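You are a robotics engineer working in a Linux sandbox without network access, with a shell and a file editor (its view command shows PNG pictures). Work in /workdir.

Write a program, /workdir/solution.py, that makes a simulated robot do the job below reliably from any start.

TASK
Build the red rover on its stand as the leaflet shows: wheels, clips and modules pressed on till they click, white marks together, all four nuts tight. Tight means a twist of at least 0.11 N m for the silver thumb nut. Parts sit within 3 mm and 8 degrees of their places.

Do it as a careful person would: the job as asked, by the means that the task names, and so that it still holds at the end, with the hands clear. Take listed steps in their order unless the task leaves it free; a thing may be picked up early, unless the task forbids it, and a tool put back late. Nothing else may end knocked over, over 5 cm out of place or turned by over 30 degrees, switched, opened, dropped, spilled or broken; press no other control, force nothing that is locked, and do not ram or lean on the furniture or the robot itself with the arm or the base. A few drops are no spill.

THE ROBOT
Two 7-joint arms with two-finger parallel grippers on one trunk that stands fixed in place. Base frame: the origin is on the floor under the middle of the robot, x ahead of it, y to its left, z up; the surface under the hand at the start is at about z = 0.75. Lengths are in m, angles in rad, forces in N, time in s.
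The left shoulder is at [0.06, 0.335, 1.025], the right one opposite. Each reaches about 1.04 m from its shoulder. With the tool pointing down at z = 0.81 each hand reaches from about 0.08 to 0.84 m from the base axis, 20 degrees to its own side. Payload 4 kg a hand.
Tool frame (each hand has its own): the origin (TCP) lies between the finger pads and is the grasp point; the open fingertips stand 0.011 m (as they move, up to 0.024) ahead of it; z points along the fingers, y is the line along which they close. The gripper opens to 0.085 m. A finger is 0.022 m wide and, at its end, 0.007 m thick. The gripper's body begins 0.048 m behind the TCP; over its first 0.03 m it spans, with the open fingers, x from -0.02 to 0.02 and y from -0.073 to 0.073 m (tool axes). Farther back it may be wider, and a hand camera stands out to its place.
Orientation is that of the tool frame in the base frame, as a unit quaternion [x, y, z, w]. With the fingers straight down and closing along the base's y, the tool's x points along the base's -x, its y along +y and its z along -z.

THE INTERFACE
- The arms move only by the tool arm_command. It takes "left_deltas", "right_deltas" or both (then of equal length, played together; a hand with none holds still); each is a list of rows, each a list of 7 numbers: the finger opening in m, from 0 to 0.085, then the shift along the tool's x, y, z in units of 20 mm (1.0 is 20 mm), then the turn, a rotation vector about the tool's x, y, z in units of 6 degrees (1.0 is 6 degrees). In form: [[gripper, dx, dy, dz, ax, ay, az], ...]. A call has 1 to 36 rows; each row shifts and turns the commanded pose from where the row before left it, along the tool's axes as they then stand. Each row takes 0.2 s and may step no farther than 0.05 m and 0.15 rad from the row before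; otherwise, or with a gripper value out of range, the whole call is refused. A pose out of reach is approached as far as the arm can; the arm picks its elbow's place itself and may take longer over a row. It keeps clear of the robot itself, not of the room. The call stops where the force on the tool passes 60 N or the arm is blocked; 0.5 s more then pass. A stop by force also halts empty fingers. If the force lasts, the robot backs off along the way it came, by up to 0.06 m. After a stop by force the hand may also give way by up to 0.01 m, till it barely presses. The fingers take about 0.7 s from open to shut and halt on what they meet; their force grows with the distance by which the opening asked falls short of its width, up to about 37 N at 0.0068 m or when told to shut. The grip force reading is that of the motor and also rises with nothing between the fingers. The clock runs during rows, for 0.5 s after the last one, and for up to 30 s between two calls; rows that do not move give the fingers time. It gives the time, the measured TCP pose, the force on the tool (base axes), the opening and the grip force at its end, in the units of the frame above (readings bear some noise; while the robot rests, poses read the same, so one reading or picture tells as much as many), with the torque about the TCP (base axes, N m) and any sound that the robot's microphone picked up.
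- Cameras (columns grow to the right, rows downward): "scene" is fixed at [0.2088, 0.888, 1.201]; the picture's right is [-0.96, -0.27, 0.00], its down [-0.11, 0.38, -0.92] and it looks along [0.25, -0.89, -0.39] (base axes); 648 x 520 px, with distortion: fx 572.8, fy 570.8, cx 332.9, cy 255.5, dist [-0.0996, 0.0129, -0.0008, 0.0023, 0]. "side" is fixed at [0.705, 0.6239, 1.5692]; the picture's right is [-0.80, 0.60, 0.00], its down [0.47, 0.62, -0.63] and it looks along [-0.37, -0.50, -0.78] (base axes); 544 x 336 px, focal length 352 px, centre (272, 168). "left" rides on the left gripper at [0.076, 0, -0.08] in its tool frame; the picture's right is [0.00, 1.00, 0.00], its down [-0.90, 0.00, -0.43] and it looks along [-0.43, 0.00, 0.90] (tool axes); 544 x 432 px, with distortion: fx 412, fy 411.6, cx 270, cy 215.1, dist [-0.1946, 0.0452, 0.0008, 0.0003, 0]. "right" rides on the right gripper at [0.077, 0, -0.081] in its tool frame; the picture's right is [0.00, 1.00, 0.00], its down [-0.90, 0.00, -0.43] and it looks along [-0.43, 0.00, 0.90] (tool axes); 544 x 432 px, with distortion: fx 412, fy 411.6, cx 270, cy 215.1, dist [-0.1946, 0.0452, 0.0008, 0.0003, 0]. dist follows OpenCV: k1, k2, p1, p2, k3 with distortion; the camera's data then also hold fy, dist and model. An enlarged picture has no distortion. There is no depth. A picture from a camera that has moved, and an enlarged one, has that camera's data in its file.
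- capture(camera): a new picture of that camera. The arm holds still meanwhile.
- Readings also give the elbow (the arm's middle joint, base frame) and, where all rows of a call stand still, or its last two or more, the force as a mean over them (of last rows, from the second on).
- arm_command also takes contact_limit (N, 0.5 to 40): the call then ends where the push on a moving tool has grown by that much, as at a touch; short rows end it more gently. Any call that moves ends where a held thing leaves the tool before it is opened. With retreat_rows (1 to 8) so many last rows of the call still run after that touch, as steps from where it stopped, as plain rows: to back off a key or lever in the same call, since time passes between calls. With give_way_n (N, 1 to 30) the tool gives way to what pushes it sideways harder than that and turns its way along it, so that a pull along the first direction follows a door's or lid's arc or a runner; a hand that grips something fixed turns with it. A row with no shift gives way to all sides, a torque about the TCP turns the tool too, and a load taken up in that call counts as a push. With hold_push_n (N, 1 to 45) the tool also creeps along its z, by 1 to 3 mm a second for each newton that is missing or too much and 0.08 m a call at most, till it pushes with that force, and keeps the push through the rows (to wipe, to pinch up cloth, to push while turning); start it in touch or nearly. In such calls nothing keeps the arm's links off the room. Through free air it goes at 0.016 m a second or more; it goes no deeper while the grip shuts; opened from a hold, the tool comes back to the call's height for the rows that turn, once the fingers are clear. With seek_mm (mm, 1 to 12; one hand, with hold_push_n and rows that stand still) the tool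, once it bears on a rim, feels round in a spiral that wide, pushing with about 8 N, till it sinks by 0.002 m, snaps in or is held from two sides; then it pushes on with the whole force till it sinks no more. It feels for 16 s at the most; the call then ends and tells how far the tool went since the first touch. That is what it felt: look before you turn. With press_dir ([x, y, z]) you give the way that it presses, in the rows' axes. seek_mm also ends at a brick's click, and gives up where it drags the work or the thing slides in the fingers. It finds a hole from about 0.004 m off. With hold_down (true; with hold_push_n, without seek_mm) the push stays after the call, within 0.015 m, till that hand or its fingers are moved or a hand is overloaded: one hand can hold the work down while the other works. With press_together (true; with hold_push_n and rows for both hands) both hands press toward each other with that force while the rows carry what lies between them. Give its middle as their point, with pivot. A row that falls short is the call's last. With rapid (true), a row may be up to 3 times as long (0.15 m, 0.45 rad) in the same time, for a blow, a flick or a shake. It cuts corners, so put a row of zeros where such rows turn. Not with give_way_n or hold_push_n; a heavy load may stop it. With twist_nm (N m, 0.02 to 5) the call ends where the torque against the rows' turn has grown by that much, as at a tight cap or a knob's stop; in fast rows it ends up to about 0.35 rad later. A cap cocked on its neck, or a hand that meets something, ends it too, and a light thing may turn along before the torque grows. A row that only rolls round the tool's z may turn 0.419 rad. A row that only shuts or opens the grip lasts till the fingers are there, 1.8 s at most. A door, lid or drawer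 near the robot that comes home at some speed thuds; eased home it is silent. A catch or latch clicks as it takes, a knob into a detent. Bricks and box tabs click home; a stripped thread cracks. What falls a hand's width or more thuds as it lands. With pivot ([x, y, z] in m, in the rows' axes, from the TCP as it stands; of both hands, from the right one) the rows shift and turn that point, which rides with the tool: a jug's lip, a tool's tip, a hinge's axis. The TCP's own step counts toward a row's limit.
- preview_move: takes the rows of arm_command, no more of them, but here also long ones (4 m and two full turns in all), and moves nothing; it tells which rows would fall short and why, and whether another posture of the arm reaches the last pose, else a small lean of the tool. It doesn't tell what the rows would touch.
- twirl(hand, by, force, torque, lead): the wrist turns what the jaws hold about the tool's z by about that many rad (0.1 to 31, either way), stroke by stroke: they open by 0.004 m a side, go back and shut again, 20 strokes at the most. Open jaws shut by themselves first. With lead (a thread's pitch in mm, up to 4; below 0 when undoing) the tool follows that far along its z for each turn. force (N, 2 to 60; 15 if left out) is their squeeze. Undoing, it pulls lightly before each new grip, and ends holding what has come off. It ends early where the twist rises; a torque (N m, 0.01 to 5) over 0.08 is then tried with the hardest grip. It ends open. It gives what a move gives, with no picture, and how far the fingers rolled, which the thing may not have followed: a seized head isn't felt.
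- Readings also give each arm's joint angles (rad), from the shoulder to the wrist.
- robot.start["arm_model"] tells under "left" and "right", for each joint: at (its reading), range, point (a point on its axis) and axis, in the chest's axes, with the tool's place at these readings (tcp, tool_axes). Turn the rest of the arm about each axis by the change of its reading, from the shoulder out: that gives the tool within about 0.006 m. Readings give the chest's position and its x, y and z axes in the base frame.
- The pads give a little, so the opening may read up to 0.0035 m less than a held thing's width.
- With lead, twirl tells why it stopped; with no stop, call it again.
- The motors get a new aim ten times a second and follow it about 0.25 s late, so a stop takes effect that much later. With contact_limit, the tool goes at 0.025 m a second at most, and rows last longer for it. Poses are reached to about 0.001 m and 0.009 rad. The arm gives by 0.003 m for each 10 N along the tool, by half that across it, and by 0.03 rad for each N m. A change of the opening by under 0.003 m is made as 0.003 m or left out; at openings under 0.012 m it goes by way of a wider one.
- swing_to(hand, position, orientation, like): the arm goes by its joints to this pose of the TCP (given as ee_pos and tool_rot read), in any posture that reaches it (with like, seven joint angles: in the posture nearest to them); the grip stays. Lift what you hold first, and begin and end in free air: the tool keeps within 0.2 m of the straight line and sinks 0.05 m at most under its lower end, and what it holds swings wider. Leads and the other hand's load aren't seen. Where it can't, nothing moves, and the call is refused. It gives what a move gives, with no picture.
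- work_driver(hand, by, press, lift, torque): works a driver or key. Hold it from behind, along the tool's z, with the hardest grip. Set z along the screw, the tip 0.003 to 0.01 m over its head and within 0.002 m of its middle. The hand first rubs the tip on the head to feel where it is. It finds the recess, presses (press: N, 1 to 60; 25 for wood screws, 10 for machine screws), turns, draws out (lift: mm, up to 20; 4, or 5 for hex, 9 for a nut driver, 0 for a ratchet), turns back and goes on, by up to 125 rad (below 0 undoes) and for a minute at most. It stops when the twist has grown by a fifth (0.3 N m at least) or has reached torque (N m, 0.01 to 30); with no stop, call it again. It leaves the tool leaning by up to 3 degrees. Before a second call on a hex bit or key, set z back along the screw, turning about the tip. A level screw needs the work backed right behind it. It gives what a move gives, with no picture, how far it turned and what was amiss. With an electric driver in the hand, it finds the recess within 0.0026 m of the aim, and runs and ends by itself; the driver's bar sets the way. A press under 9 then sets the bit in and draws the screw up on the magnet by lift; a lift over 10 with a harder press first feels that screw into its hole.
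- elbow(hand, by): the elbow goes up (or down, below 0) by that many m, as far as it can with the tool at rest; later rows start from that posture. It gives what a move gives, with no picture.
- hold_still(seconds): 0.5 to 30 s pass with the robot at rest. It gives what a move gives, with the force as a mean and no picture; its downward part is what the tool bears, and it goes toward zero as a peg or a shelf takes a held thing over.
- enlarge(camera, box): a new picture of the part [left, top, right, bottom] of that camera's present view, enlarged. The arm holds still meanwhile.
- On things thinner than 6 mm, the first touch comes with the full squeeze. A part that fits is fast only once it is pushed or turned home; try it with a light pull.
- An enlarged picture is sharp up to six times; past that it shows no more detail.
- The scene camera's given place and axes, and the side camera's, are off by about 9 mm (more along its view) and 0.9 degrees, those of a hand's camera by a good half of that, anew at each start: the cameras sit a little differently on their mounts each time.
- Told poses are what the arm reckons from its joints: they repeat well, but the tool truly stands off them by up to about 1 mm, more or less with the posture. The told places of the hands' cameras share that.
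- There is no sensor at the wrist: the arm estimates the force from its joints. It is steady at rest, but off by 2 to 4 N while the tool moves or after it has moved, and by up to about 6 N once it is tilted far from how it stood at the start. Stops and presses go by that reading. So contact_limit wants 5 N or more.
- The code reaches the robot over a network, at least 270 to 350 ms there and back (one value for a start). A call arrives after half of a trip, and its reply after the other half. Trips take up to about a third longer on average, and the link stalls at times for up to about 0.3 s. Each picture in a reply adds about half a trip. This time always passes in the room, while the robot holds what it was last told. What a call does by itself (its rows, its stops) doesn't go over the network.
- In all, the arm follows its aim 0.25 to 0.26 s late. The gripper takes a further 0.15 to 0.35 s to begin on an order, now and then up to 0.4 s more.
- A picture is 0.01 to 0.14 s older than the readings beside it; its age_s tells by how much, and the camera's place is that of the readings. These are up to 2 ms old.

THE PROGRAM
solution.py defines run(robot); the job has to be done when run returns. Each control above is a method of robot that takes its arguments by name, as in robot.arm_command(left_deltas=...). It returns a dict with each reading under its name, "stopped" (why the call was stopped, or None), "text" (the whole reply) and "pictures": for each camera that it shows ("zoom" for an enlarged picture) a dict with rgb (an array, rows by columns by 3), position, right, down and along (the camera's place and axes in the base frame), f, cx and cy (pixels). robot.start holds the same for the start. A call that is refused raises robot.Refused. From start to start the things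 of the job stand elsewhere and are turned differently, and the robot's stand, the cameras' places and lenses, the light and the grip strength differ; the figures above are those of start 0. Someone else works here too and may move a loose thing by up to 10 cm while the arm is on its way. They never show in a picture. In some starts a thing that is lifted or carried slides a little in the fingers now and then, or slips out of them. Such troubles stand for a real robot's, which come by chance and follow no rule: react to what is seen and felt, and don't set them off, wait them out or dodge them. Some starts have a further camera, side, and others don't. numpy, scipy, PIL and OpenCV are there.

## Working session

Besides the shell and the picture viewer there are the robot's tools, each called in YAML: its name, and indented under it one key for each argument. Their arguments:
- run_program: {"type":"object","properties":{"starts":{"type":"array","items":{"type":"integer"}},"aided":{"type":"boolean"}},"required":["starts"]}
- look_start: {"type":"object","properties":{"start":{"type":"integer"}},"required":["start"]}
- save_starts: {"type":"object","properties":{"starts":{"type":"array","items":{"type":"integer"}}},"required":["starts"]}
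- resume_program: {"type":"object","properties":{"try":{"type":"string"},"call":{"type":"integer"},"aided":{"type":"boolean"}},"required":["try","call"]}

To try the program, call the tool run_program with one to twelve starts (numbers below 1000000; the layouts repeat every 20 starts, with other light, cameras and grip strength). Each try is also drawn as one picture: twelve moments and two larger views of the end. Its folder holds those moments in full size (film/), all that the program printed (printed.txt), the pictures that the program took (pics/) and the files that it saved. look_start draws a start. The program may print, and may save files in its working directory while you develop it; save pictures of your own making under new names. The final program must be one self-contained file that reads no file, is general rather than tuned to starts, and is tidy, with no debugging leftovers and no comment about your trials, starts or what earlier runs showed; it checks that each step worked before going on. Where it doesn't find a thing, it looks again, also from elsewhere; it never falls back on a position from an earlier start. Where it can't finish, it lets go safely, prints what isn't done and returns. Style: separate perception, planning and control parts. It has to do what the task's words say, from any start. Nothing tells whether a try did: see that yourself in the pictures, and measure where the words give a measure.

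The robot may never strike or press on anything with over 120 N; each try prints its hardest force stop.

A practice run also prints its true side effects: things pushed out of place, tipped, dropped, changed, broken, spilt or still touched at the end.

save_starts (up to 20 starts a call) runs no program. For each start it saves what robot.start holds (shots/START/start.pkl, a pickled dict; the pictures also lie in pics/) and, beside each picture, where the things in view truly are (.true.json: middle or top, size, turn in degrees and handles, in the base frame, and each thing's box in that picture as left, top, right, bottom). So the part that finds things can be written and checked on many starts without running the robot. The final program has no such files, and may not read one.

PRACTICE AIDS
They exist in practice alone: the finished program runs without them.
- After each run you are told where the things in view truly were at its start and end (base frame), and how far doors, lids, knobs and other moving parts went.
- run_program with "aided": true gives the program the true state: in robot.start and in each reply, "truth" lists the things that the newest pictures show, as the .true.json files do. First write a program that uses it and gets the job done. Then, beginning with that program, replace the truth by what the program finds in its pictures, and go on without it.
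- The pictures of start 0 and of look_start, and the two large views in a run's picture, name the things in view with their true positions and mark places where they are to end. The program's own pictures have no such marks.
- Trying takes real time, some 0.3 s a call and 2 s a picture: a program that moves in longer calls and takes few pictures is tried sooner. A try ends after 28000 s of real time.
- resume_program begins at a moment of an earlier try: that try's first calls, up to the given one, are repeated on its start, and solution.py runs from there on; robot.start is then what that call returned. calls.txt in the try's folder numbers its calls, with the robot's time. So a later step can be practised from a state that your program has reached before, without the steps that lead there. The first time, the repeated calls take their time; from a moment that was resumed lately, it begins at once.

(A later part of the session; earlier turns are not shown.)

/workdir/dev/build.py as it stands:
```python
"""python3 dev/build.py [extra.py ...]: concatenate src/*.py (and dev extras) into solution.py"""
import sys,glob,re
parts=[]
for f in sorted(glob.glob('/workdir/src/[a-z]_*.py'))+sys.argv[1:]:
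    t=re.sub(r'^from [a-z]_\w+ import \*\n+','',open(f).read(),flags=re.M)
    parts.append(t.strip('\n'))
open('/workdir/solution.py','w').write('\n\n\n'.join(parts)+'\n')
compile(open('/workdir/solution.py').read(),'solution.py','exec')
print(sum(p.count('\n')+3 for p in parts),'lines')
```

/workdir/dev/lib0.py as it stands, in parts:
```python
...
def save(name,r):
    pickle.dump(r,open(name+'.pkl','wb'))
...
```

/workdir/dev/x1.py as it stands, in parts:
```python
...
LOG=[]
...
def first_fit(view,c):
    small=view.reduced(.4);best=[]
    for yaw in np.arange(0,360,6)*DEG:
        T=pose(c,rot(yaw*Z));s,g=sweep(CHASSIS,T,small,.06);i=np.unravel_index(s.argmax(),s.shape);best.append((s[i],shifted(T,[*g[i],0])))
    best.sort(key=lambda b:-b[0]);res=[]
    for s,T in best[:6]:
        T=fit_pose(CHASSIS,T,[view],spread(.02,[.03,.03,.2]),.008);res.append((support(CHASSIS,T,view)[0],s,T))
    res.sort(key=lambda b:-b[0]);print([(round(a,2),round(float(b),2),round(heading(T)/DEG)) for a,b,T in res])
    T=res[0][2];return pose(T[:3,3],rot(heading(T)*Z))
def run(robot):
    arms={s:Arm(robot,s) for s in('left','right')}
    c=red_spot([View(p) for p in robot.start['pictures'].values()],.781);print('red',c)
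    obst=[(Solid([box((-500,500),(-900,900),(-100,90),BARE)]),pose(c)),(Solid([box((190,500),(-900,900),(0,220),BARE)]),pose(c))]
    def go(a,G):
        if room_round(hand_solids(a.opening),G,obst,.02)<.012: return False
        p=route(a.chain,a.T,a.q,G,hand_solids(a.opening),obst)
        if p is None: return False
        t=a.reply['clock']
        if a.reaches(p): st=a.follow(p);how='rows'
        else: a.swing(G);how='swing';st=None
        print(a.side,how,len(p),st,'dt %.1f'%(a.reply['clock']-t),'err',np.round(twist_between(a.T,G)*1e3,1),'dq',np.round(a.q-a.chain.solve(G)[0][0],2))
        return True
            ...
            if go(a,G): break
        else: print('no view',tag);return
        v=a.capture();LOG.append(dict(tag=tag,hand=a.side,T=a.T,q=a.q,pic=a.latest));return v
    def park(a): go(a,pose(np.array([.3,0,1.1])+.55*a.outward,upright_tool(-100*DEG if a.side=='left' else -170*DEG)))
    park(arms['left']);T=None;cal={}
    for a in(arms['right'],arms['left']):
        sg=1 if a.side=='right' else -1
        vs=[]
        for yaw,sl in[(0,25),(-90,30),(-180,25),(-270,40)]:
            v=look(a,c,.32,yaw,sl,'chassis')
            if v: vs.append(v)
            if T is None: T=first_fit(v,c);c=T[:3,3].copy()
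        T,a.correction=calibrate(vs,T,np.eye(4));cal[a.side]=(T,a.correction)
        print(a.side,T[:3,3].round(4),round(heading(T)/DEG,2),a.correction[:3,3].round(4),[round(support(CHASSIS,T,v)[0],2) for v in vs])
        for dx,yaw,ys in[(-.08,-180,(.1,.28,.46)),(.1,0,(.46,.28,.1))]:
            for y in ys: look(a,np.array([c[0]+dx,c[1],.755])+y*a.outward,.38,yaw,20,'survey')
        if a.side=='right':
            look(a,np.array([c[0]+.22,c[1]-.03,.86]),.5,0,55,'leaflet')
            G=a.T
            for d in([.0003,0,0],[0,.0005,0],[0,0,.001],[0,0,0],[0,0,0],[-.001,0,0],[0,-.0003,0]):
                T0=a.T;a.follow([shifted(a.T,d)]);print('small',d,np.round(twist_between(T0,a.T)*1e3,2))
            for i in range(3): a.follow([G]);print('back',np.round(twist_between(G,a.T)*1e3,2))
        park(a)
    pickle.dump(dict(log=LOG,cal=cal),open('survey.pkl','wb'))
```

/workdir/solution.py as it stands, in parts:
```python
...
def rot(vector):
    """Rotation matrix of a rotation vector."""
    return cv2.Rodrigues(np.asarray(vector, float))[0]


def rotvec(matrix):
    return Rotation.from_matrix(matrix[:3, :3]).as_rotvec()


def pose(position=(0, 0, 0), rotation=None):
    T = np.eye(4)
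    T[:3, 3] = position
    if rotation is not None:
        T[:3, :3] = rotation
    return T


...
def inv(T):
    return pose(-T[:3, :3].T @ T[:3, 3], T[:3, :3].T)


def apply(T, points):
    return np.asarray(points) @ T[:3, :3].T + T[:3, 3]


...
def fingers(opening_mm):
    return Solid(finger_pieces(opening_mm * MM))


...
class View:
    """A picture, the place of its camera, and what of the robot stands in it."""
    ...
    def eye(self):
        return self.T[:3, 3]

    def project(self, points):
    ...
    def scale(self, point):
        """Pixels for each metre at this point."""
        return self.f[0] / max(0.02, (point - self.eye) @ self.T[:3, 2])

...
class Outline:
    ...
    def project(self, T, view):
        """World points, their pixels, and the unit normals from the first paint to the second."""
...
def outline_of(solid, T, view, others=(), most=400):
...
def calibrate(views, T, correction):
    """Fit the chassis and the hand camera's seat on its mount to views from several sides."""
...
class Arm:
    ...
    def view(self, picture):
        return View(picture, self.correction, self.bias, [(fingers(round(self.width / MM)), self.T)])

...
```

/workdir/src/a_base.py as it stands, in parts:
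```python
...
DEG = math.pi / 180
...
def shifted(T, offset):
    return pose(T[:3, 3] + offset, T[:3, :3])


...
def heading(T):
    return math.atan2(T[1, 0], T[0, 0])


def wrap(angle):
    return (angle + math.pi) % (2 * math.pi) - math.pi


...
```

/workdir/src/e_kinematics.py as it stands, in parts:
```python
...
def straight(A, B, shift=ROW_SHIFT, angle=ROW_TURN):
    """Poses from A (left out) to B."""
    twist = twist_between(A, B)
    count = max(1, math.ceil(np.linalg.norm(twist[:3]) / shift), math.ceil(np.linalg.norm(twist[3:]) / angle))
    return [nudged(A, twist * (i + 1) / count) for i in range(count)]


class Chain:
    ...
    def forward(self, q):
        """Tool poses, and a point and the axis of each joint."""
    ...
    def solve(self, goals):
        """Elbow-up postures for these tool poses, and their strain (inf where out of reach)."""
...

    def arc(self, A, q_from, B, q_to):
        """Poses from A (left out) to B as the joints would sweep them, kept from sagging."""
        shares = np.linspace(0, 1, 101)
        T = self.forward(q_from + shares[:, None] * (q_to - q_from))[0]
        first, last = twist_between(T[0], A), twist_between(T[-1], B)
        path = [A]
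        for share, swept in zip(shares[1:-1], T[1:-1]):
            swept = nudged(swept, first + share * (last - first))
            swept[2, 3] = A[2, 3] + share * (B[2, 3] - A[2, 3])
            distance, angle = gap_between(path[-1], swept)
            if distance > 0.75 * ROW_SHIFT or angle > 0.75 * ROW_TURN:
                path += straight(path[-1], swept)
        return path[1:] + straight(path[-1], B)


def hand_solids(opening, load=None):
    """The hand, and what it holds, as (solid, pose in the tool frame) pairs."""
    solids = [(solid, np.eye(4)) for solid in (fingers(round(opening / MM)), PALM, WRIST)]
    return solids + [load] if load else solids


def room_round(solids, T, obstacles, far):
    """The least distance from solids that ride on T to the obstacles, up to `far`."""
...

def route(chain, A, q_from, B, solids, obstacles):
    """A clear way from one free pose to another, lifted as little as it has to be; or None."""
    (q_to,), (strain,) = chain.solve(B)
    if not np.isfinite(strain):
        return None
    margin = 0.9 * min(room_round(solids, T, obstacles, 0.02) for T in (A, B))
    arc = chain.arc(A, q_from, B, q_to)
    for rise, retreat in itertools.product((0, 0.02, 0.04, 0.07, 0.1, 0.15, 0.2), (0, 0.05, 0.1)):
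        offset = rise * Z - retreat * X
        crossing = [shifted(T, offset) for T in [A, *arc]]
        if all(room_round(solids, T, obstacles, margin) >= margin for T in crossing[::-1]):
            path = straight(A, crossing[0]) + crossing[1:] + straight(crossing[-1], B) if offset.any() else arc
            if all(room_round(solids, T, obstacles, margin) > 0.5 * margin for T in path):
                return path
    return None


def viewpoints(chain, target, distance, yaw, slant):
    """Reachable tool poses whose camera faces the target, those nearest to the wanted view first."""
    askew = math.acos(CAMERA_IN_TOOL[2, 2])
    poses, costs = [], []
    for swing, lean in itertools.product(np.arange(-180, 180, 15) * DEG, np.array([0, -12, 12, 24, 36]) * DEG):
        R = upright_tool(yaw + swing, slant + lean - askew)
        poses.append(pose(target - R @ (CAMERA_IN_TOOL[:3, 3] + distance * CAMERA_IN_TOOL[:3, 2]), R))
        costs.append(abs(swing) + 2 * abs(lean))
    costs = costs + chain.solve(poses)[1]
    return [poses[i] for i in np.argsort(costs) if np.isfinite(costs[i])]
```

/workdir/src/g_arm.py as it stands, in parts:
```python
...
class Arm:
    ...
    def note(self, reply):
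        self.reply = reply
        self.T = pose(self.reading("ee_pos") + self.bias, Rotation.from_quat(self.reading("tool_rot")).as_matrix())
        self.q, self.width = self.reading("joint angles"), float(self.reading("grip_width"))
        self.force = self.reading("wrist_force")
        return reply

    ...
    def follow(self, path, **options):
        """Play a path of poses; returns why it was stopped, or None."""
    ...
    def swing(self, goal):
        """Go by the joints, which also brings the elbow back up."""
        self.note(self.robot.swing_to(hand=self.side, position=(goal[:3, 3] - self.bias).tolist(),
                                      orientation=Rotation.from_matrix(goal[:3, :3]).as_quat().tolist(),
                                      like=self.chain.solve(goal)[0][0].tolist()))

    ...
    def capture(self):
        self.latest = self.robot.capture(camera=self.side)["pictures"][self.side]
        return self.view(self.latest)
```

run_program:
  starts: [0]

```text
start 0: the program ran to its end; ended at 169 s after 84 calls; force stops 0; side effects: none; picture: runs/007_start0/film.png
truly, at the start (base frame, m): gear motor middle [0.303, 0.011, 0.77], turned 82.0 degrees; gear motor middle [0.539, 0.11, 0.775], turned -70.0 degrees; rover battery middle [0.465, 0.185, 0.766], turned 180.0 degrees; deck spacer middle [0.505, 0.408, 0.771], turned -57.0 degrees; deck spacer middle [0.396, 0.436, 0.771], turned -84.0 degrees; deck spacer middle [0.469, 0.256, 0.776], turned 40.0 degrees; deck spacer middle [0.478, 0.294, 0.776], turned 83.0 degrees; rover deck middle [0.557, -0.402, 0.777], turned 80.0 degrees; drive wheel middle [0.384, -0.17, 0.766], turned -70.0 degrees; drive wheel middle [0.441, 0.11, 0.766], turned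 32.0 degrees; motor clip middle [0.317, -0.204, 0.766], turned -105.0 degrees; motor clip middle [0.316, -0.07, 0.766], turned -104.0 degrees; silver thumb nut middle [0.635, 0.33, 0.757], turned -138.0 degrees; silver thumb nut middle [0.496, 0.359, 0.762], turned -88.0 degrees; silver thumb nut middle [0.661, 0.243, 0.757], turned 122.0 degrees; silver thumb nut middle [0.359, 0.296, 0.762], turned -14.0 degrees
truly, at the end (base frame, m): gear motor middle [0.303, 0.011, 0.77], turned 82.0 degrees; gear motor middle [0.539, 0.11, 0.775], turned -70.0 degrees; rover battery middle [0.465, 0.185, 0.766], turned 180.0 degrees; deck spacer middle [0.505, 0.408, 0.771], turned -57.0 degrees; deck spacer middle [0.396, 0.436, 0.771], turned -84.0 degrees; deck spacer middle [0.469, 0.256, 0.776], turned 40.0 degrees; deck spacer middle [0.478, 0.294, 0.776], turned 83.0 degrees; rover deck middle [0.557, -0.402, 0.777], turned 80.0 degrees; drive wheel middle [0.384, -0.17, 0.766], turned -70.0 degrees; drive wheel middle [0.441, 0.11, 0.766], turned 32.0 degrees; motor clip middle [0.317, -0.204, 0.766], turned -105.0 degrees; motor clip middle [0.316, -0.07, 0.766], turned -104.0 degrees; silver thumb nut middle [0.635, 0.33, 0.757], turned -138.0 degrees; silver thumb nut middle [0.496, 0.359, 0.762], turned -88.0 degrees; silver thumb nut middle [0.661, 0.243, 0.757], turned 122.0 degrees; silver thumb nut middle [0.359, 0.296, 0.762], turned -14.0 degrees
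   0.11]
right rows 6 None dt 3.1 err [ 0.7  0.8  0.5 -4.1 -3.3  1.8] dq [ 0.43  0.    0.5   0.01 -0.09  0.01  0.1 ]
right rows 6 None dt 3.1 err [-0.5 -0.6 -0.3  0.2  2.7 -4. ] dq [ 0.53  0.02  0.68  0.02 -0.18  0.02  0.19]
right rows 25 None dt 6.8 err [-0.4  0.5  0.2  1.3  2.7  0.6] dq [ 0.65  0.26  1.32  0.03 -0.68  0.18  0.58]
right rows 50 None dt 12.6 err [ 0.6 -0.6 -0.2 -3.8 -0.9 -2.9] dq [-0.06  0.   -0.09 -0.    0.03 -0.   -0.03]
right rows 6 None dt 3.2 err [ 0.5 -0.2  0.2  0.6  0.4  1.3] dq [-0.12  0.01 -0.21 -0.    0.1  -0.   -0.08]
right rows 7 None dt 3.2 err [-0.8  0.6 -0.7  3.   0.2 -3.4] dq [-0.31  0.01 -0.32 -0.01  0.01  0.01 -0.  ]
small [0.0003, 0, 0] [ 0.3  -0.1  -0.3   0.5   3.87 -1.94]
small [0, 0.0005, 0] [0.  0.  0.1 0.  0.  0. ]
small [0, 0, 0.001] [-0.1  0.2  0.9  0.   0.   0. ]
small [0, 0, 0] [0. 0. 0. 0. 0. 0.]
small [0, 0, 0] [0. 0. 0. 0. 0. 0.]
small [-0.001, 0, 0] [-1.  -0.2 -0.2  0.   0.   0. ]
small [0, -0.0003, 0] [0. 0. 0. 0. 0. 0.]
back [ 0.2   0.2   0.6   2.45 -4.38 -1.42]
back [ 0.1  -0.1  -0.8  -1.94  3.87 -0.51]
back [-0.8  -0.1   0.4   2.45 -4.38 -1.42]
right rows 25 None dt 6.2 err [-1.9 -0.1  0.3 -5.8 -2.5  0.3] dq [ 0.52 -0.    0.54  0.01 -0.02  0.    0.02]
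left rows 67 None dt 87.9 err [ 0.7 -0.4 -1.2  4.  -5.9  6. ] dq [-0.37  0.08 -0.64 -0.02  0.35  0.05 -0.27]
left rows 67 None dt 16.1 err [ 0.1 -0.   0.1 -2.8  3.   4.1] dq [ 0.32  0.02  0.48  0.02 -0.24  0.03  0.21]
left rows 15 None dt 4.8 err [-0.9 -0.2 -0.7 -0.  -2.1  2. ] dq [ 0.05  0.    0.12 -0.   -0.08  0.01  0.05]
left rows 15 None dt 4.8 err [-0.3  0.1 -0.6  1.8  0.1 -2.8] dq [-0.09  0.01 -0.22 -0.01  0.15  0.01 -0.09]
left [ 0.4591 -0.0303  0.7757] 179.38 [ 0.0033 -0.0034 -0.0098] [0.66, 0.59, 0.47, 0.6]
left rows 15 None dt 5.8 err [-0.2 -0.3 -0.   4.1 -1.3 -1.8] dq [ 0.09 -0.    0.12  0.   -0.05 -0.    0.04]
left rows 6 None dt 3.0 err [ 0.1 -0.2  0.5 -4.2  6.7  3.8] dq [ 0.18 -0.01  0.2   0.01 -0.03 -0.01  0.04]
left rows 6 None dt 3.0 err [ 0.3  0.3  0.3  2.2 -3.3 -3.9] dq [ 0.35  0.    0.42  0.01 -0.08  0.01  0.09]
left rows 25 None dt 6.8 err [ 0.1  0.2 -0.3 -2.1 -3.3 -2.6] dq [ 0.58  0.12  0.98  0.02 -0.42  0.08  0.39]
left rows 50 None dt 12.6 err [-0.3  0.7  0.6 -1.8 -5.8 -1.2] dq [-0.26  0.04 -0.42 -0.02  0.18  0.01 -0.16]
left rows 6 None dt 3.2 err [ 0.   0.6  0.4 -0.1  5.3 -2. ] dq [-0.25  0.05 -0.49 -0.01  0.27  0.01 -0.2 ]
left rows 67 None dt 16.0 err [-0.5 -0.6  0.7  3.6  8.2 -3.2] dq [ 0.47 -0.01  0.49  0.02 -0.02 -0.01  0.02]
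```

```bash
cd /workdir; head -20 runs/007_start0/printed.txt; sed -n 1,60p runs/007_start0/calls.txt | cut -c1-170 | sed -n 38,60p
```

```text
red [ 0.46  -0.025  0.781]
left rows 17 None dt 4.6 err [ 1.   0.2 -0.5 -4.3 -1.  -3.2] dq [ 0.45 -0.01  0.46  0.02 -0.   -0.    0.01]
right rows 3 None dt 6.6 err [ 0.3 -0.5  0.2 -2.   2.1 -6. ] dq [-0.27  0.03 -0.4  -0.01  0.18  0.01 -0.16]
[(0.68, 0.3, 180), (0.68, 0.45, 180), (0.68, 0.35, 180), (0.35, 0.22, 0), (0.34, 0.3, 0), (0.34, 0.21, 0)]
right rows 15 None dt 5.7 err [-0.6  0.3  0.5  1.5 -4.1  4.4] dq [ 0.01  0.    0.02 -0.   -0.01  0.    0.  ]
right rows 15 None dt 4.7 err [ 0.   0.9 -0.6 -0.  -2.1  4. ] dq [ 0.18  0.01  0.35  0.01 -0.21  0.02  0.15]
right rows 15 None dt 4.8 err [-0.2 -0.4 -0.3  1.3  3.7 -6.7] dq [ 0.48  0.04  0.66  0.02 -0.26  0.1   0.26]
right [ 0.46   -0.0322  0.78  ] -179.94 [-0.0005 -0.0013 -0.0054] [0.68, 0.64, 0.69, 0.62]
right rows 15 None dt 5.8 err [-0.7  0.6  0.4 -0.2  2.7  4. ] dq [ 0.31  0.    0.4   0.02 -0.12 -0.    0.11]
right rows 6 None dt 3.1 err [ 0.7  0.8  0.5 -4.1 -3.3  1.8] dq [ 0.43  0.    0.5   0.01 -0.09  0.01  0.1 ]
right rows 6 None dt 3.1 err [-0.5 -0.6 -0.3  0.2  2.7 -4. ] dq [ 0.53  0.02  0.68  0.02 -0.18  0.02  0.19]
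right rows 25 None dt 6.8 err [-0.4  0.5  0.2  1.3  2.7  0.6] dq [ 0.65  0.26  1.32  0.03 -0.68  0.18  0.58]
right rows 50 None dt 12.6 err [ 0.6 -0.6 -0.2 -3.8 -0.9 -2.9] dq [-0.06  0.   -0.09 -0.    0.03 -0.   -0.03]
right rows 6 None dt 3.2 err [ 0.5 -0.2  0.2  0.6  0.4  1.3] dq [-0.12  0.01 -0.21 -0.    0.1  -0.   -0.08]
right rows 7 None dt 3.2 err [-0.8  0.6 -0.7  3.   0.2 -3.4] dq [-0.31  0.01 -0.32 -0.01  0.01  0.01 -0.  ]
small [0.0003, 0, 0] [ 0.3  -0.1  -0.3   0.5   3.87 -1.94]
small [0, 0.0005, 0] [0.  0.  0.1 0.  0.  0. ]
small [0, 0, 0.001] [-0.1  0.2  0.9  0.   0.   0. ]
small [0, 0, 0] [0. 0. 0. 0. 0. 0.]
small [0, 0, 0] [0. 0. 0. 0. 0. 0.]
38 62.3 s arm_command
39 63.4 s arm_command
40 64.4 s arm_command
41 65.5 s arm_command
42 66.5 s arm_command
43 67.6 s arm_command
44 68.6 s arm_command
45 69.7 s arm_command
46 70.8 s arm_command
47 71.2 s preview_move
48 77.0 s arm_command
49 77.4 s preview_move
50 85.5 s arm_command
51 92.5 s arm_command
52 92.9 s capture
53 93.5 s preview_move
54 101.5 s arm_command
55 108.6 s arm_command
56 109.0 s capture
57 109.5 s preview_move
58 113.4 s arm_command
59 113.8 s capture
60 114.3 s preview_move
```

```bash
cd /workdir; cat > dev/sv.py <<'E'
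import sys,pickle,numpy as np
from PIL import Image,ImageDraw
L=pickle.load(open(sys.argv[1]+'/survey.pkl','rb'))['log'];cols=int(sys.argv[2]);sc=float(sys.argv[3])
idx=[]
for t in sys.argv[4:]:
    idx+= [int(t)] if t.isdigit() else [i for i,e in enumerate(L) if e['tag']==t]
w,h=int(544*sc),int(436*sc)
M=Image.new('RGB',(w*cols,h*((len(idx)+cols-1)//cols)))
for k,i in enumerate(idx):
    im=Image.fromarray(L[i]['pic']['rgb']);im=im.resize((int(im.width*sc),int(im.height*sc)),Image.LANCZOS)
    M.paste(im,((k%cols)*w,(k//cols)*h));ImageDraw.Draw(M).text(((k%cols)*w+3,(k//cols)*h+3),str(i),fill=(255,0,255))
M.save('/workdir/view/a.png')
E
python3 dev/sv.py runs/007_start0 4 0.9 survey leaflet 11 12 13; python3 -c "
import pickle;L=pickle.load(open('runs/007_start0/survey.pkl','rb'))['log'];print({k:v for k,v in L[0]['pic'].items() if k!='rgb'})"
```

```text
{'position': array([ 0.3243, -0.0266,  1.0718]), 'right': array([-0.0047,  1.    ,  0.0016]), 'down': array([0.9063, 0.0036, 0.4226]), 'along': array([ 0.4226,  0.0035, -0.9063]), 'f': 412.0, 'cx': 270.0, 'cy': 215.1, 'fy': 411.6, 'dist': array([-0.1946,  0.0452,  0.0008,  0.0003,  0.    ]), 'model': 'radial', 'age_s': 0.041}
```

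View /workdir/view/a.png

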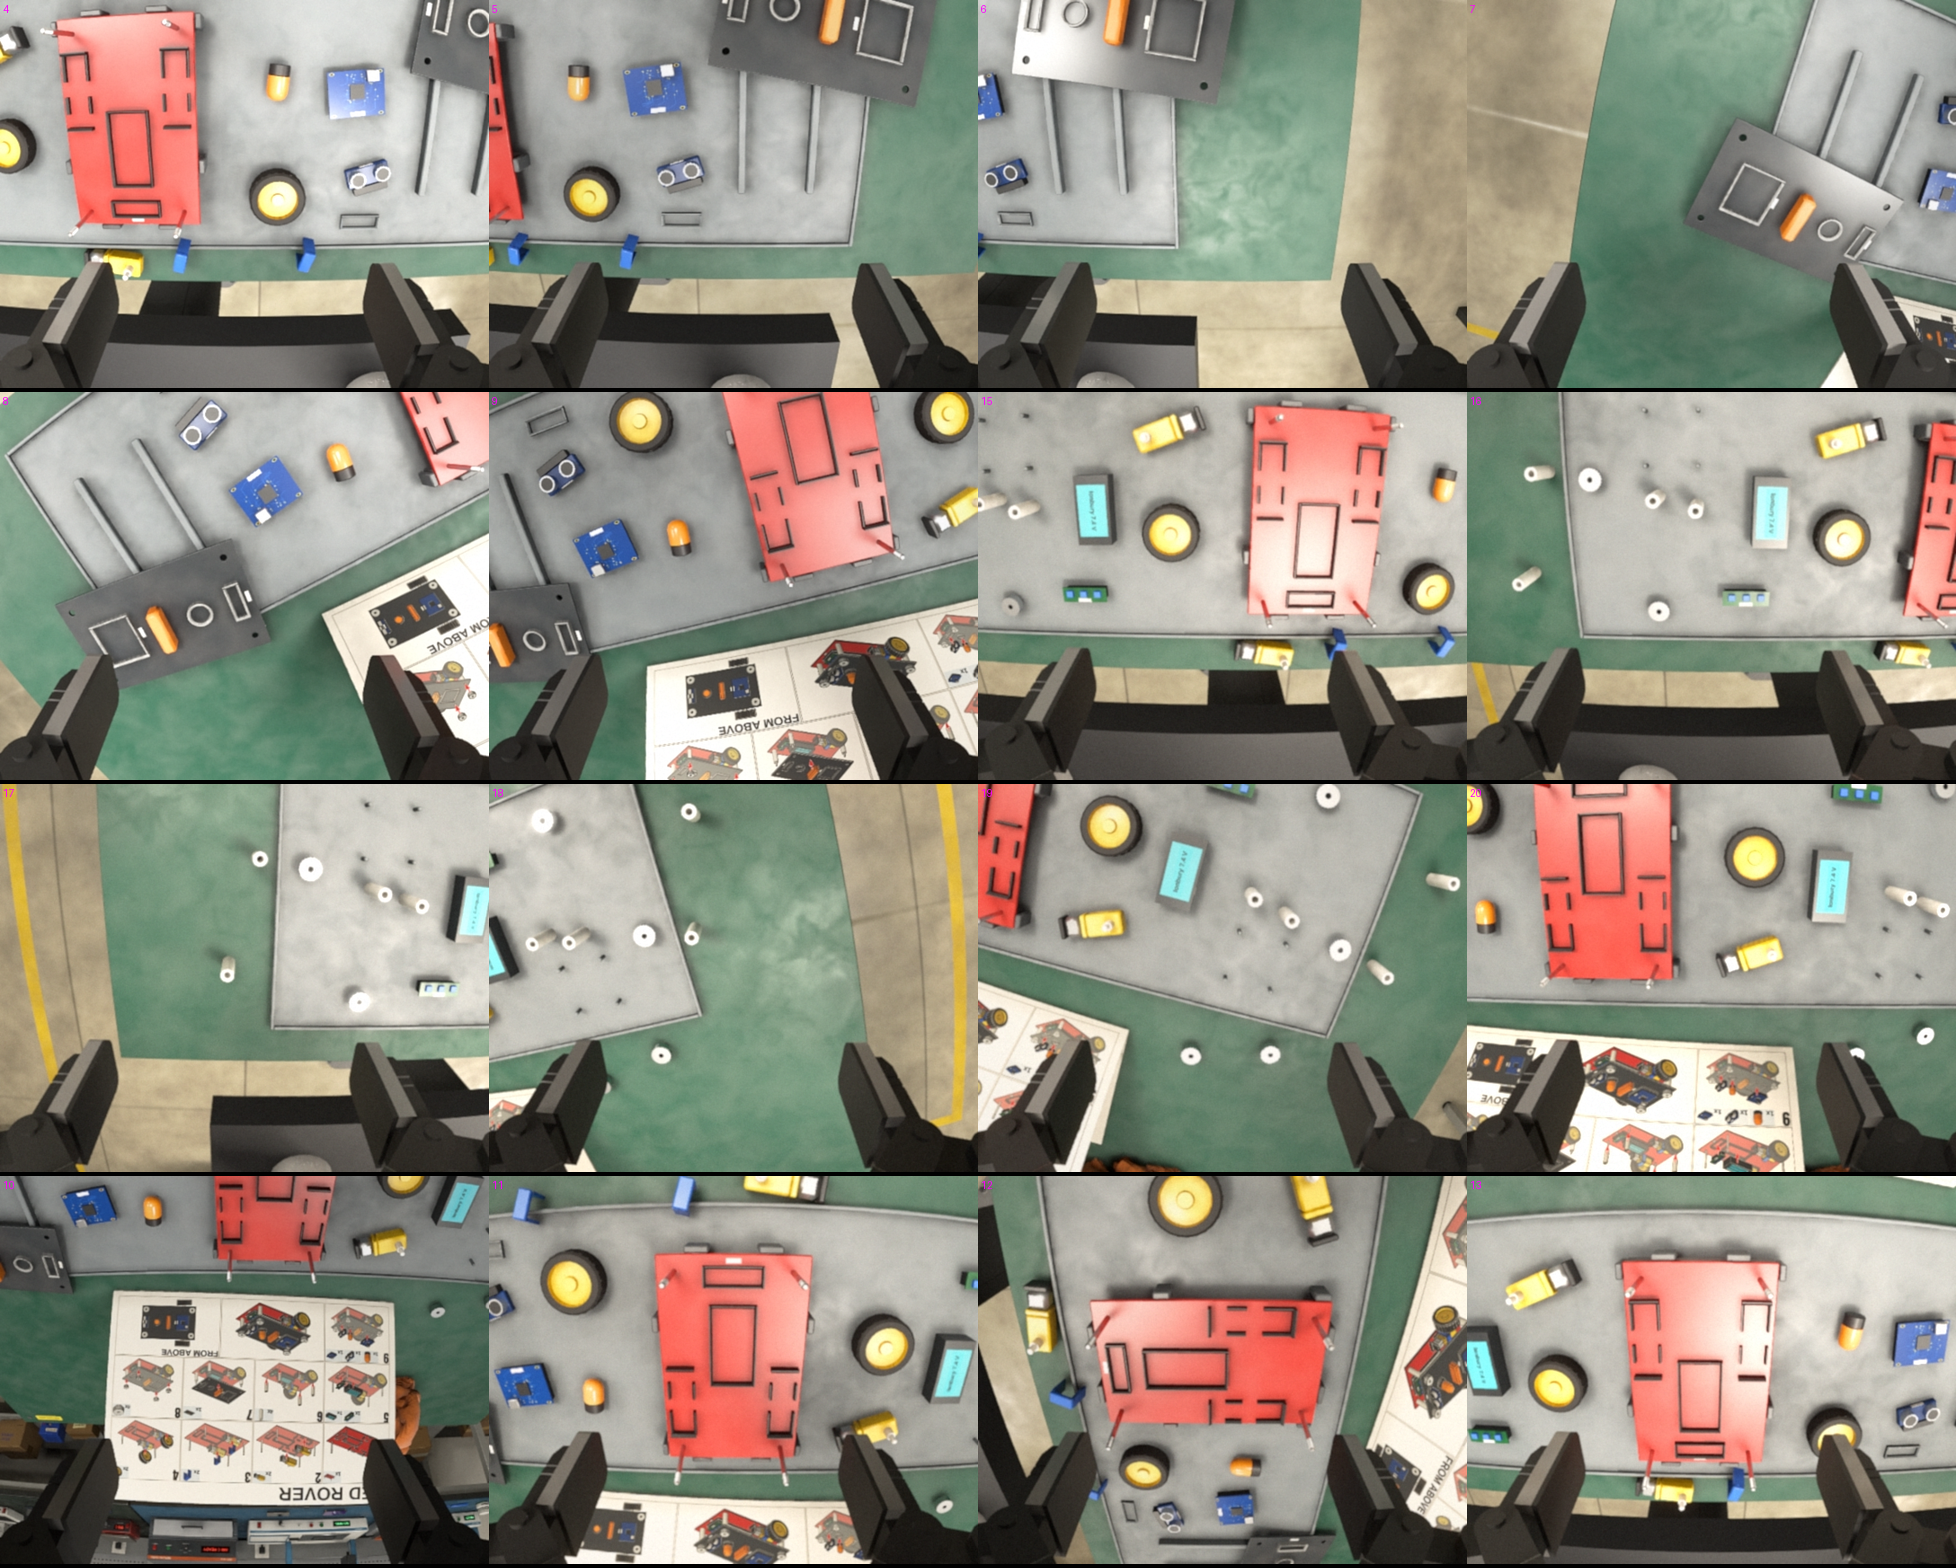

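```bash
cd /workdir; export OMP_NUM_THREADS=1; cat > dev/dv.py <<'E'
import sys,pickle,time,glob,json;sys.path[:0]=['/workdir']
import importlib
from solution import *
from PIL import Image,ImageDraw
np.set_printoptions(precision=3,suppress=True,linewidth=200)
def overlay(view,items,box=None,k=3,col=[(255,0,255),(0,255,255),(255,255,0),(0,255,0)],label=None):
    """items: (solid,T); box in px"""
    im=Image.fromarray(view.rgb)
    if box is None: box=(0,0,*view.size)
    box=[int(b) for b in box]
    im=im.crop(box);im=im.resize((int(im.width*k),int(im.height*k)),Image.BICUBIC);d=ImageDraw.Draw(im)
    for i,(s,T) in enumerate(items):
        o=outline_of(s,T,view,most=600)
        for p in (view.project(apply(T,o.points))-box[:2]+.5)*k: d.ellipse([p[0]-.8,p[1]-.8,p[0]+.8,p[1]+.8],fill=col[i%len(col)])
    if label: d.text((3,3),label,fill=(255,0,255))
    return im
def around(view,solid,T,pad=.012):
    c=apply(T,solid.middle);p=view.project(c);r=(solid.radius+pad)*view.scale(c);return (p[0]-r,p[1]-r,p[0]+r,p[1]+r)
def tile(ims,cols,out='/workdir/view/a.png',size=None):
    if size: ims=[i.resize((size,int(size*i.height/i.width)),Image.LANCZOS) for i in ims]
    w=max(i.width for i in ims);h=max(i.height for i in ims);M=Image.new('RGB',(w*min(cols,len(ims)),h*((len(ims)+cols-1)//cols)))
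    for k,i in enumerate(ims): M.paste(i,((k%cols)*w,(k//cols)*h))
    M.save(out)
E
cat > dev/t5.py <<'E'
from dv import *
L=pickle.load(open('/workdir/runs/006_start5/log.pkl','rb'))
ims=[]
for h in('right','left'):
    E=[e for e in L if e['tag']=='chassis' and e['hand']==h]
    vs=[View(e['pic'],blockers=[(fingers(85),e['T'])]) for e in E]
    T,c=calibrate(vs,pose([.555,-.125,.781],rot([0,0,3.12])),np.eye(4));print(T[:3,3],c[:3,3]*1e3,rotvec(c))
    for e,v in zip(E,vs): print(np.round((inv(e['T'])@v.told)[:3,3]*1e3,2),rotvec(inv(e['T'])@v.told))
    v=vs[0];v.blockers=[];ims+=[overlay(v,[(fingers(85),E[0]['T'])],(0,270,170,432),3),overlay(v,[],(374,270,544,432),3),overlay(v,[(fingers(85),E[0]['T'])],(374,270,544,432),3)]
tile(ims,3)
E
cd dev; python3 t5.py
```

```text
[ 0.56  -0.129  0.781] [ -3.531  -2.04  -10.006] [0.004 0.015 0.005]
[ 76.51   1.25 -81.1 ] [-0.349 -0.351  1.542]
[ 78.08   0.2  -80.44] [-0.351 -0.349  1.541]
[ 77.55  -0.94 -81.5 ] [-0.348 -0.348  1.542]
[ 75.56  -0.84 -80.53] [-0.35  -0.347  1.541]
[ 76.71   1.58 -80.84] [-0.351 -0.351  1.543]
[ 0.56  -0.13   0.781] [1.363 0.55  0.42 ] [ 0.008 -0.005  0.007]
[ 76.44   0.22 -82.65] [-0.35  -0.349  1.541]
[ 77.38   0.47 -82.15] [-0.349 -0.35   1.543]
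[ 76.55  -0.04 -82.14] [-0.35  -0.351  1.542]
[ 76.94   0.08 -82.93] [-0.348 -0.348  1.541]
[ 76.89  -0.41 -82.43] [-0.35  -0.347  1.542]
```

View /workdir/view/a.png

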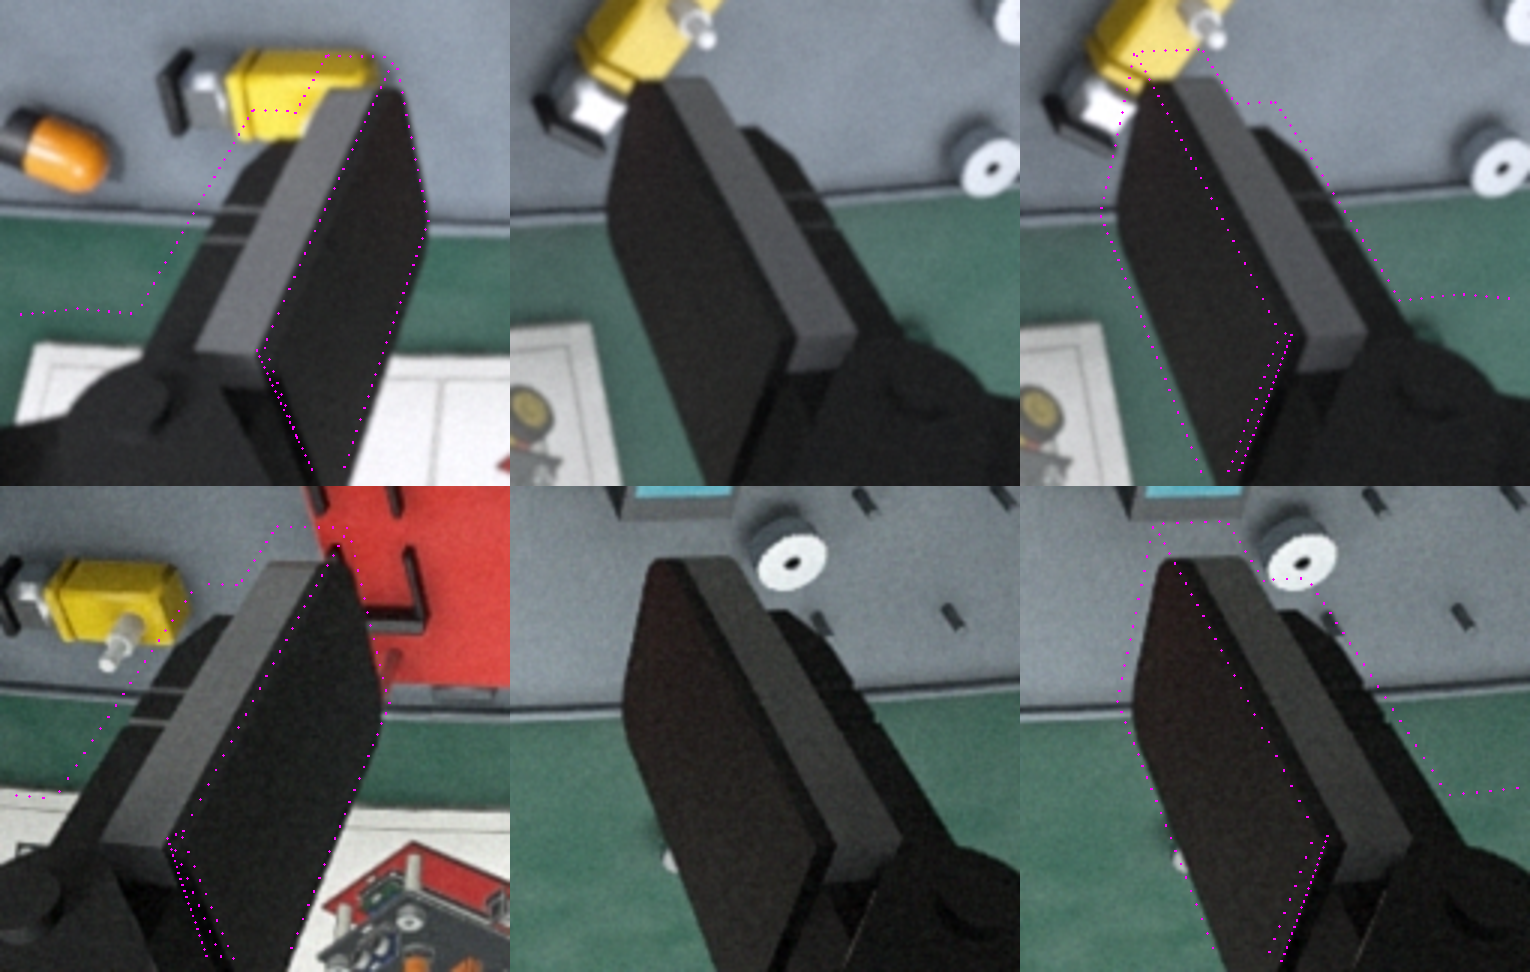

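```bash
cd /workdir/dev; export OMP_NUM_THREADS=1; cat > t6.py <<'E'
from dv import *
def fit(E,name):
    A=np.vstack([np.c_[e['T'][:3,:3],np.eye(3)] for e in E]);b=np.concatenate([e['pic']['position']-e['T'][:3,3] for e in E])
    x=np.linalg.lstsq(A,b,rcond=None)[0];r=(b-A@x).reshape(-1,3);print(name,len(E),x*1e3,'rms',r.std(0)*1e3);return r
for run,L in(('007',pickle.load(open('/workdir/runs/007_start0/survey.pkl','rb'))['log']),('006',pickle.load(open('/workdir/runs/006_start5/log.pkl','rb'))),('005',pickle.load(open('/workdir/runs/005_start1/log.pkl','rb')))):
    for h in('right','left'):
        E=[e for e in L if e['hand']==h and 'T' in e]
        if E: r=fit(E,run+h)
        if run=='007':
            for e in E: print('   ',e['T'][:3,3],np.round((e['pic']['position']-apply(e['T'],[.077,0,-.081]))*1e3,1))
for i in range(0,20,2):
    s=pickle.load(open(f'/workdir/shots/{i}/start.pkl','rb'))
    print(i,[np.round(apply(inv(pose(s[h+'_ee_pos'],Rotation.from_quat(s[h+'_tool_rot']).as_matrix())),s['pictures'][h]['position'])*1e3,1) for h in('left','right')])
E
python3 t6.py
```

```text
007right 11 [ 76.848  -0.273 -81.549  -0.057  -1.176  -0.231] rms [0.231 0.45  0.352]
    [ 0.4   -0.025  0.99 ] [ 0.5 -1.5  0.6]
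    [0.463 0.043 0.977] [-0.6 -1.8  0.4]
    [ 0.522 -0.035  0.984] [-0.2 -0.7  0.4]
    [ 0.463 -0.145  0.962] [-0.  -1.3 -0.5]
    [ 0.445 -0.135  1.024] [-0.2 -1.5 -0. ]
    [ 0.444 -0.315  1.024] [-0.1  0.1  0.6]
    [ 0.445 -0.493  1.025] [-0.1 -1.2 -0. ]
    [ 0.504 -0.51   1.024] [-0.1 -1.1  0.4]
    [ 0.509 -0.283  1.025] [-0.3 -1.2  0.5]
    [ 0.503 -0.118  1.024] [ 0.4 -2.   0.7]
    [ 0.38  -0.065  1.115] [-0.3 -1.2  0.4]
007left 10 [ 76.312   0.204 -80.633   0.033  -0.467   0.295] rms [0.303 0.363 0.219]
    [ 0.403 -0.034  0.985] [ 0.8 -0.7 -0.4]
    [0.463 0.043 0.978] [-0.  -0.8  0. ]
    [ 0.523 -0.034  0.985] [-1.  -0.3  0. ]
    [ 0.463 -0.104  0.981] [ 0.2  0.5 -0.5]
    [0.445 0.066 1.025] [-0.9 -1.3 -0.3]
    [0.444 0.246 1.024] [-0.  -1.1 -0.2]
    [0.444 0.426 1.024] [-0.8 -0.7  0.1]
    [0.503 0.442 1.025] [ 0.4 -0.1 -0. ]
    [0.504 0.229 1.024] [ 0.7 -0.3 -0. ]
    [0.501 0.065 1.024] [1.  0.  0.2]
006right 15 [ 76.879   0.154 -81.547   0.534   1.243  -0.338] rms [0.277 0.232 0.231]
006left 21 [ 76.788  -0.094 -81.74    0.144   0.403   0.769] rms [0.347 0.366 0.33 ]
0 [array([ 76.3,  -0.4, -81.3]), array([ 77. ,  -1.7, -81.4])]
2 [array([ 77. ,   0.5, -82.3]), array([ 76.5,   1.3, -81.5])]
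4 [array([ 76.5,   0.1, -82.3]), array([ 75.6,   0.3, -81.3])]
6 [array([ 76.9,   0.2, -82.4]), array([ 76.2,   1.6, -81.2])]
8 [array([ 77.1,  -0.1, -82.2]), array([ 76.7,  -1.5, -81.3])]
10 [array([ 76.9,   0.3, -82.3]), array([ 77.2,   1.1, -81.3])]
12 [array([ 77.4,  -0.2, -82.2]), array([ 78. ,   0. , -81.6])]
14 [array([ 77.2,   0.2, -82.4]), array([ 77.6,   0.8, -81.1])]
16 [array([ 77. ,  -0.5, -82.1]), array([ 77.7,  -1.5, -81.1])]
18 [array([ 76.7,  -0.2, -82.4]), array([ 76.5,  -1.6, -80.8])]
```

```bash
cd /workdir; export OMP_NUM_THREADS=1
python3 - <<'E'
p='/workdir/src/e_kinematics.py';t=open(p).read()
a=t.index('\n    def arc(');b=t.index('\n\ndef hand_solids')
t=t[:a]+'''
    def sweep(self, q_from, q_to):
        """Tool poses on the way by the joints from one posture to another."""
        change = q_to - q_from
        count = 2 + int(np.abs(change) @ [20, 20, 10, 16, 8, 10, 4])
        return self.forward(q_from + np.linspace(0, 1, count)[:, None] * change)[0]
'''+t[b:]
a=t.index('def route(');b=t.index('def viewpoints')
t=t[:a]+'''def route(chain, A, q_from, B, solids, obstacles):
    """Two poses, over A and over B, between which the arm can swing clear of everything; or None."""
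    margin = 0.8 * min(room_round(solids, T, obstacles, 0.02) for T in (A, B))
    lowest = min(A[2, 3], B[2, 3])
    for rise, retreat in itertools.product((0, 0.02, 0.04, 0.07, 0.1, 0.14, 0.19, 0.25), (0, 0.06, 0.12)):
        over = [shifted(T, [-retreat, 0, max(0, lowest + rise - T[2, 3])]) for T in (A, B)]
        (q_over, q_to), strain = chain.solve(over)
        rises = not np.allclose(over[0], A)
        if not np.isfinite(strain[1]) or rises and not np.isfinite(strain[0]):
            continue
        if rises:
            q_over = q_from + wrap(q_over - chain.solve(A)[0][0])
        swept = chain.sweep(q_over if rises else q_from, q_to)
        ends = straight(A, over[0], 0.015) + straight(over[1], B, 0.015)
        if (swept[:, 2, 3].min() > lowest + rise - 0.04
                and all(room_round(solids, T, obstacles, margin) >= margin for T in swept)
                and all(room_round(solids, T, obstacles, margin) > 0.5 * margin for T in ends)):
            return over
    return None


'''+t[b:]
open(p,'w').write(t)
p='/workdir/dev/x1.py';t=open(p).read()
a=t.index("        t=a.reply['clock']");b=t.index("    def park")
t=t[:a]+'''        if not np.allclose(p[0],a.T): a.follow(straight(a.T,p[0]))
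        try: a.swing(p[1])
        except robot.Refused as x: print('refused',x);return False
        if not np.allclose(p[1],G): a.follow(straight(a.T,G))
        return True
    def look(a,P,d,yaw,sl,tag):
        for G in viewpoints(a.chain,P,d,yaw*DEG,sl*DEG)[:40]:
            if go(a,G): break
        else: print('no view',tag);return
        T0=a.T;v=a.capture();LOG.append(dict(tag=tag,hand=a.side,T0=T0,G=G,T=a.T,q=a.q,w=a.width,pic=a.latest));return v
'''+t[b:]
a=t.index("        for yaw,sl in[(0,25)");b=t.index("            if v: vs")
t=t[:a]+'''        for yaw,sl in([(0,25),(-90,25),(-180,25),(-270,65)] if sg>0 else [(-90,65),(0,25),(-180,25),(-270,25)]):
            v=look(a,c,.32,yaw,sl,'chassis')
'''+t[b:]
a=t.index("        for dx,yaw,ys");b=t.index("        park(a)\n    pickle")
t=t[:a]+'''        for dx,yaw,ys in[(-.02,-180,(.1,.28,.44)),(.11,0,(.44,.28,.1))]:
            for y in ys: look(a,np.array([c[0]+dx,c[1],.755])+y*a.outward,.38,yaw,20,'survey')
        if a.side=='right': look(a,np.array([c[0]+.22,c[1]-.03,.86]),.5,0,55,'leaflet')
'''+t[b:]
t=t.replace("    pickle.dump(dict(log=LOG,cal=cal)","    pickle.dump(dict(log=LOG,cal=cal,start=robot.start)")
t=t.replace(";print([(round(a,2),round(float(b),2),round(heading(T)/DEG)) for a,b,T in res])","").replace(";print('red',c)","")
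open(p,'w').write(t)
p='/workdir/src/g_arm.py';t=open(p).read()
t=t.replace('''self.latest = self.robot.capture(camera=self.side)["pictures"][self.side]''','''self.latest = self.note(self.robot.capture(camera=self.side))["pictures"][self.side]''')
open(p,'w').write(t)
E
python3 dev/build.py dev/x1.py
```

```text
934 lines
```

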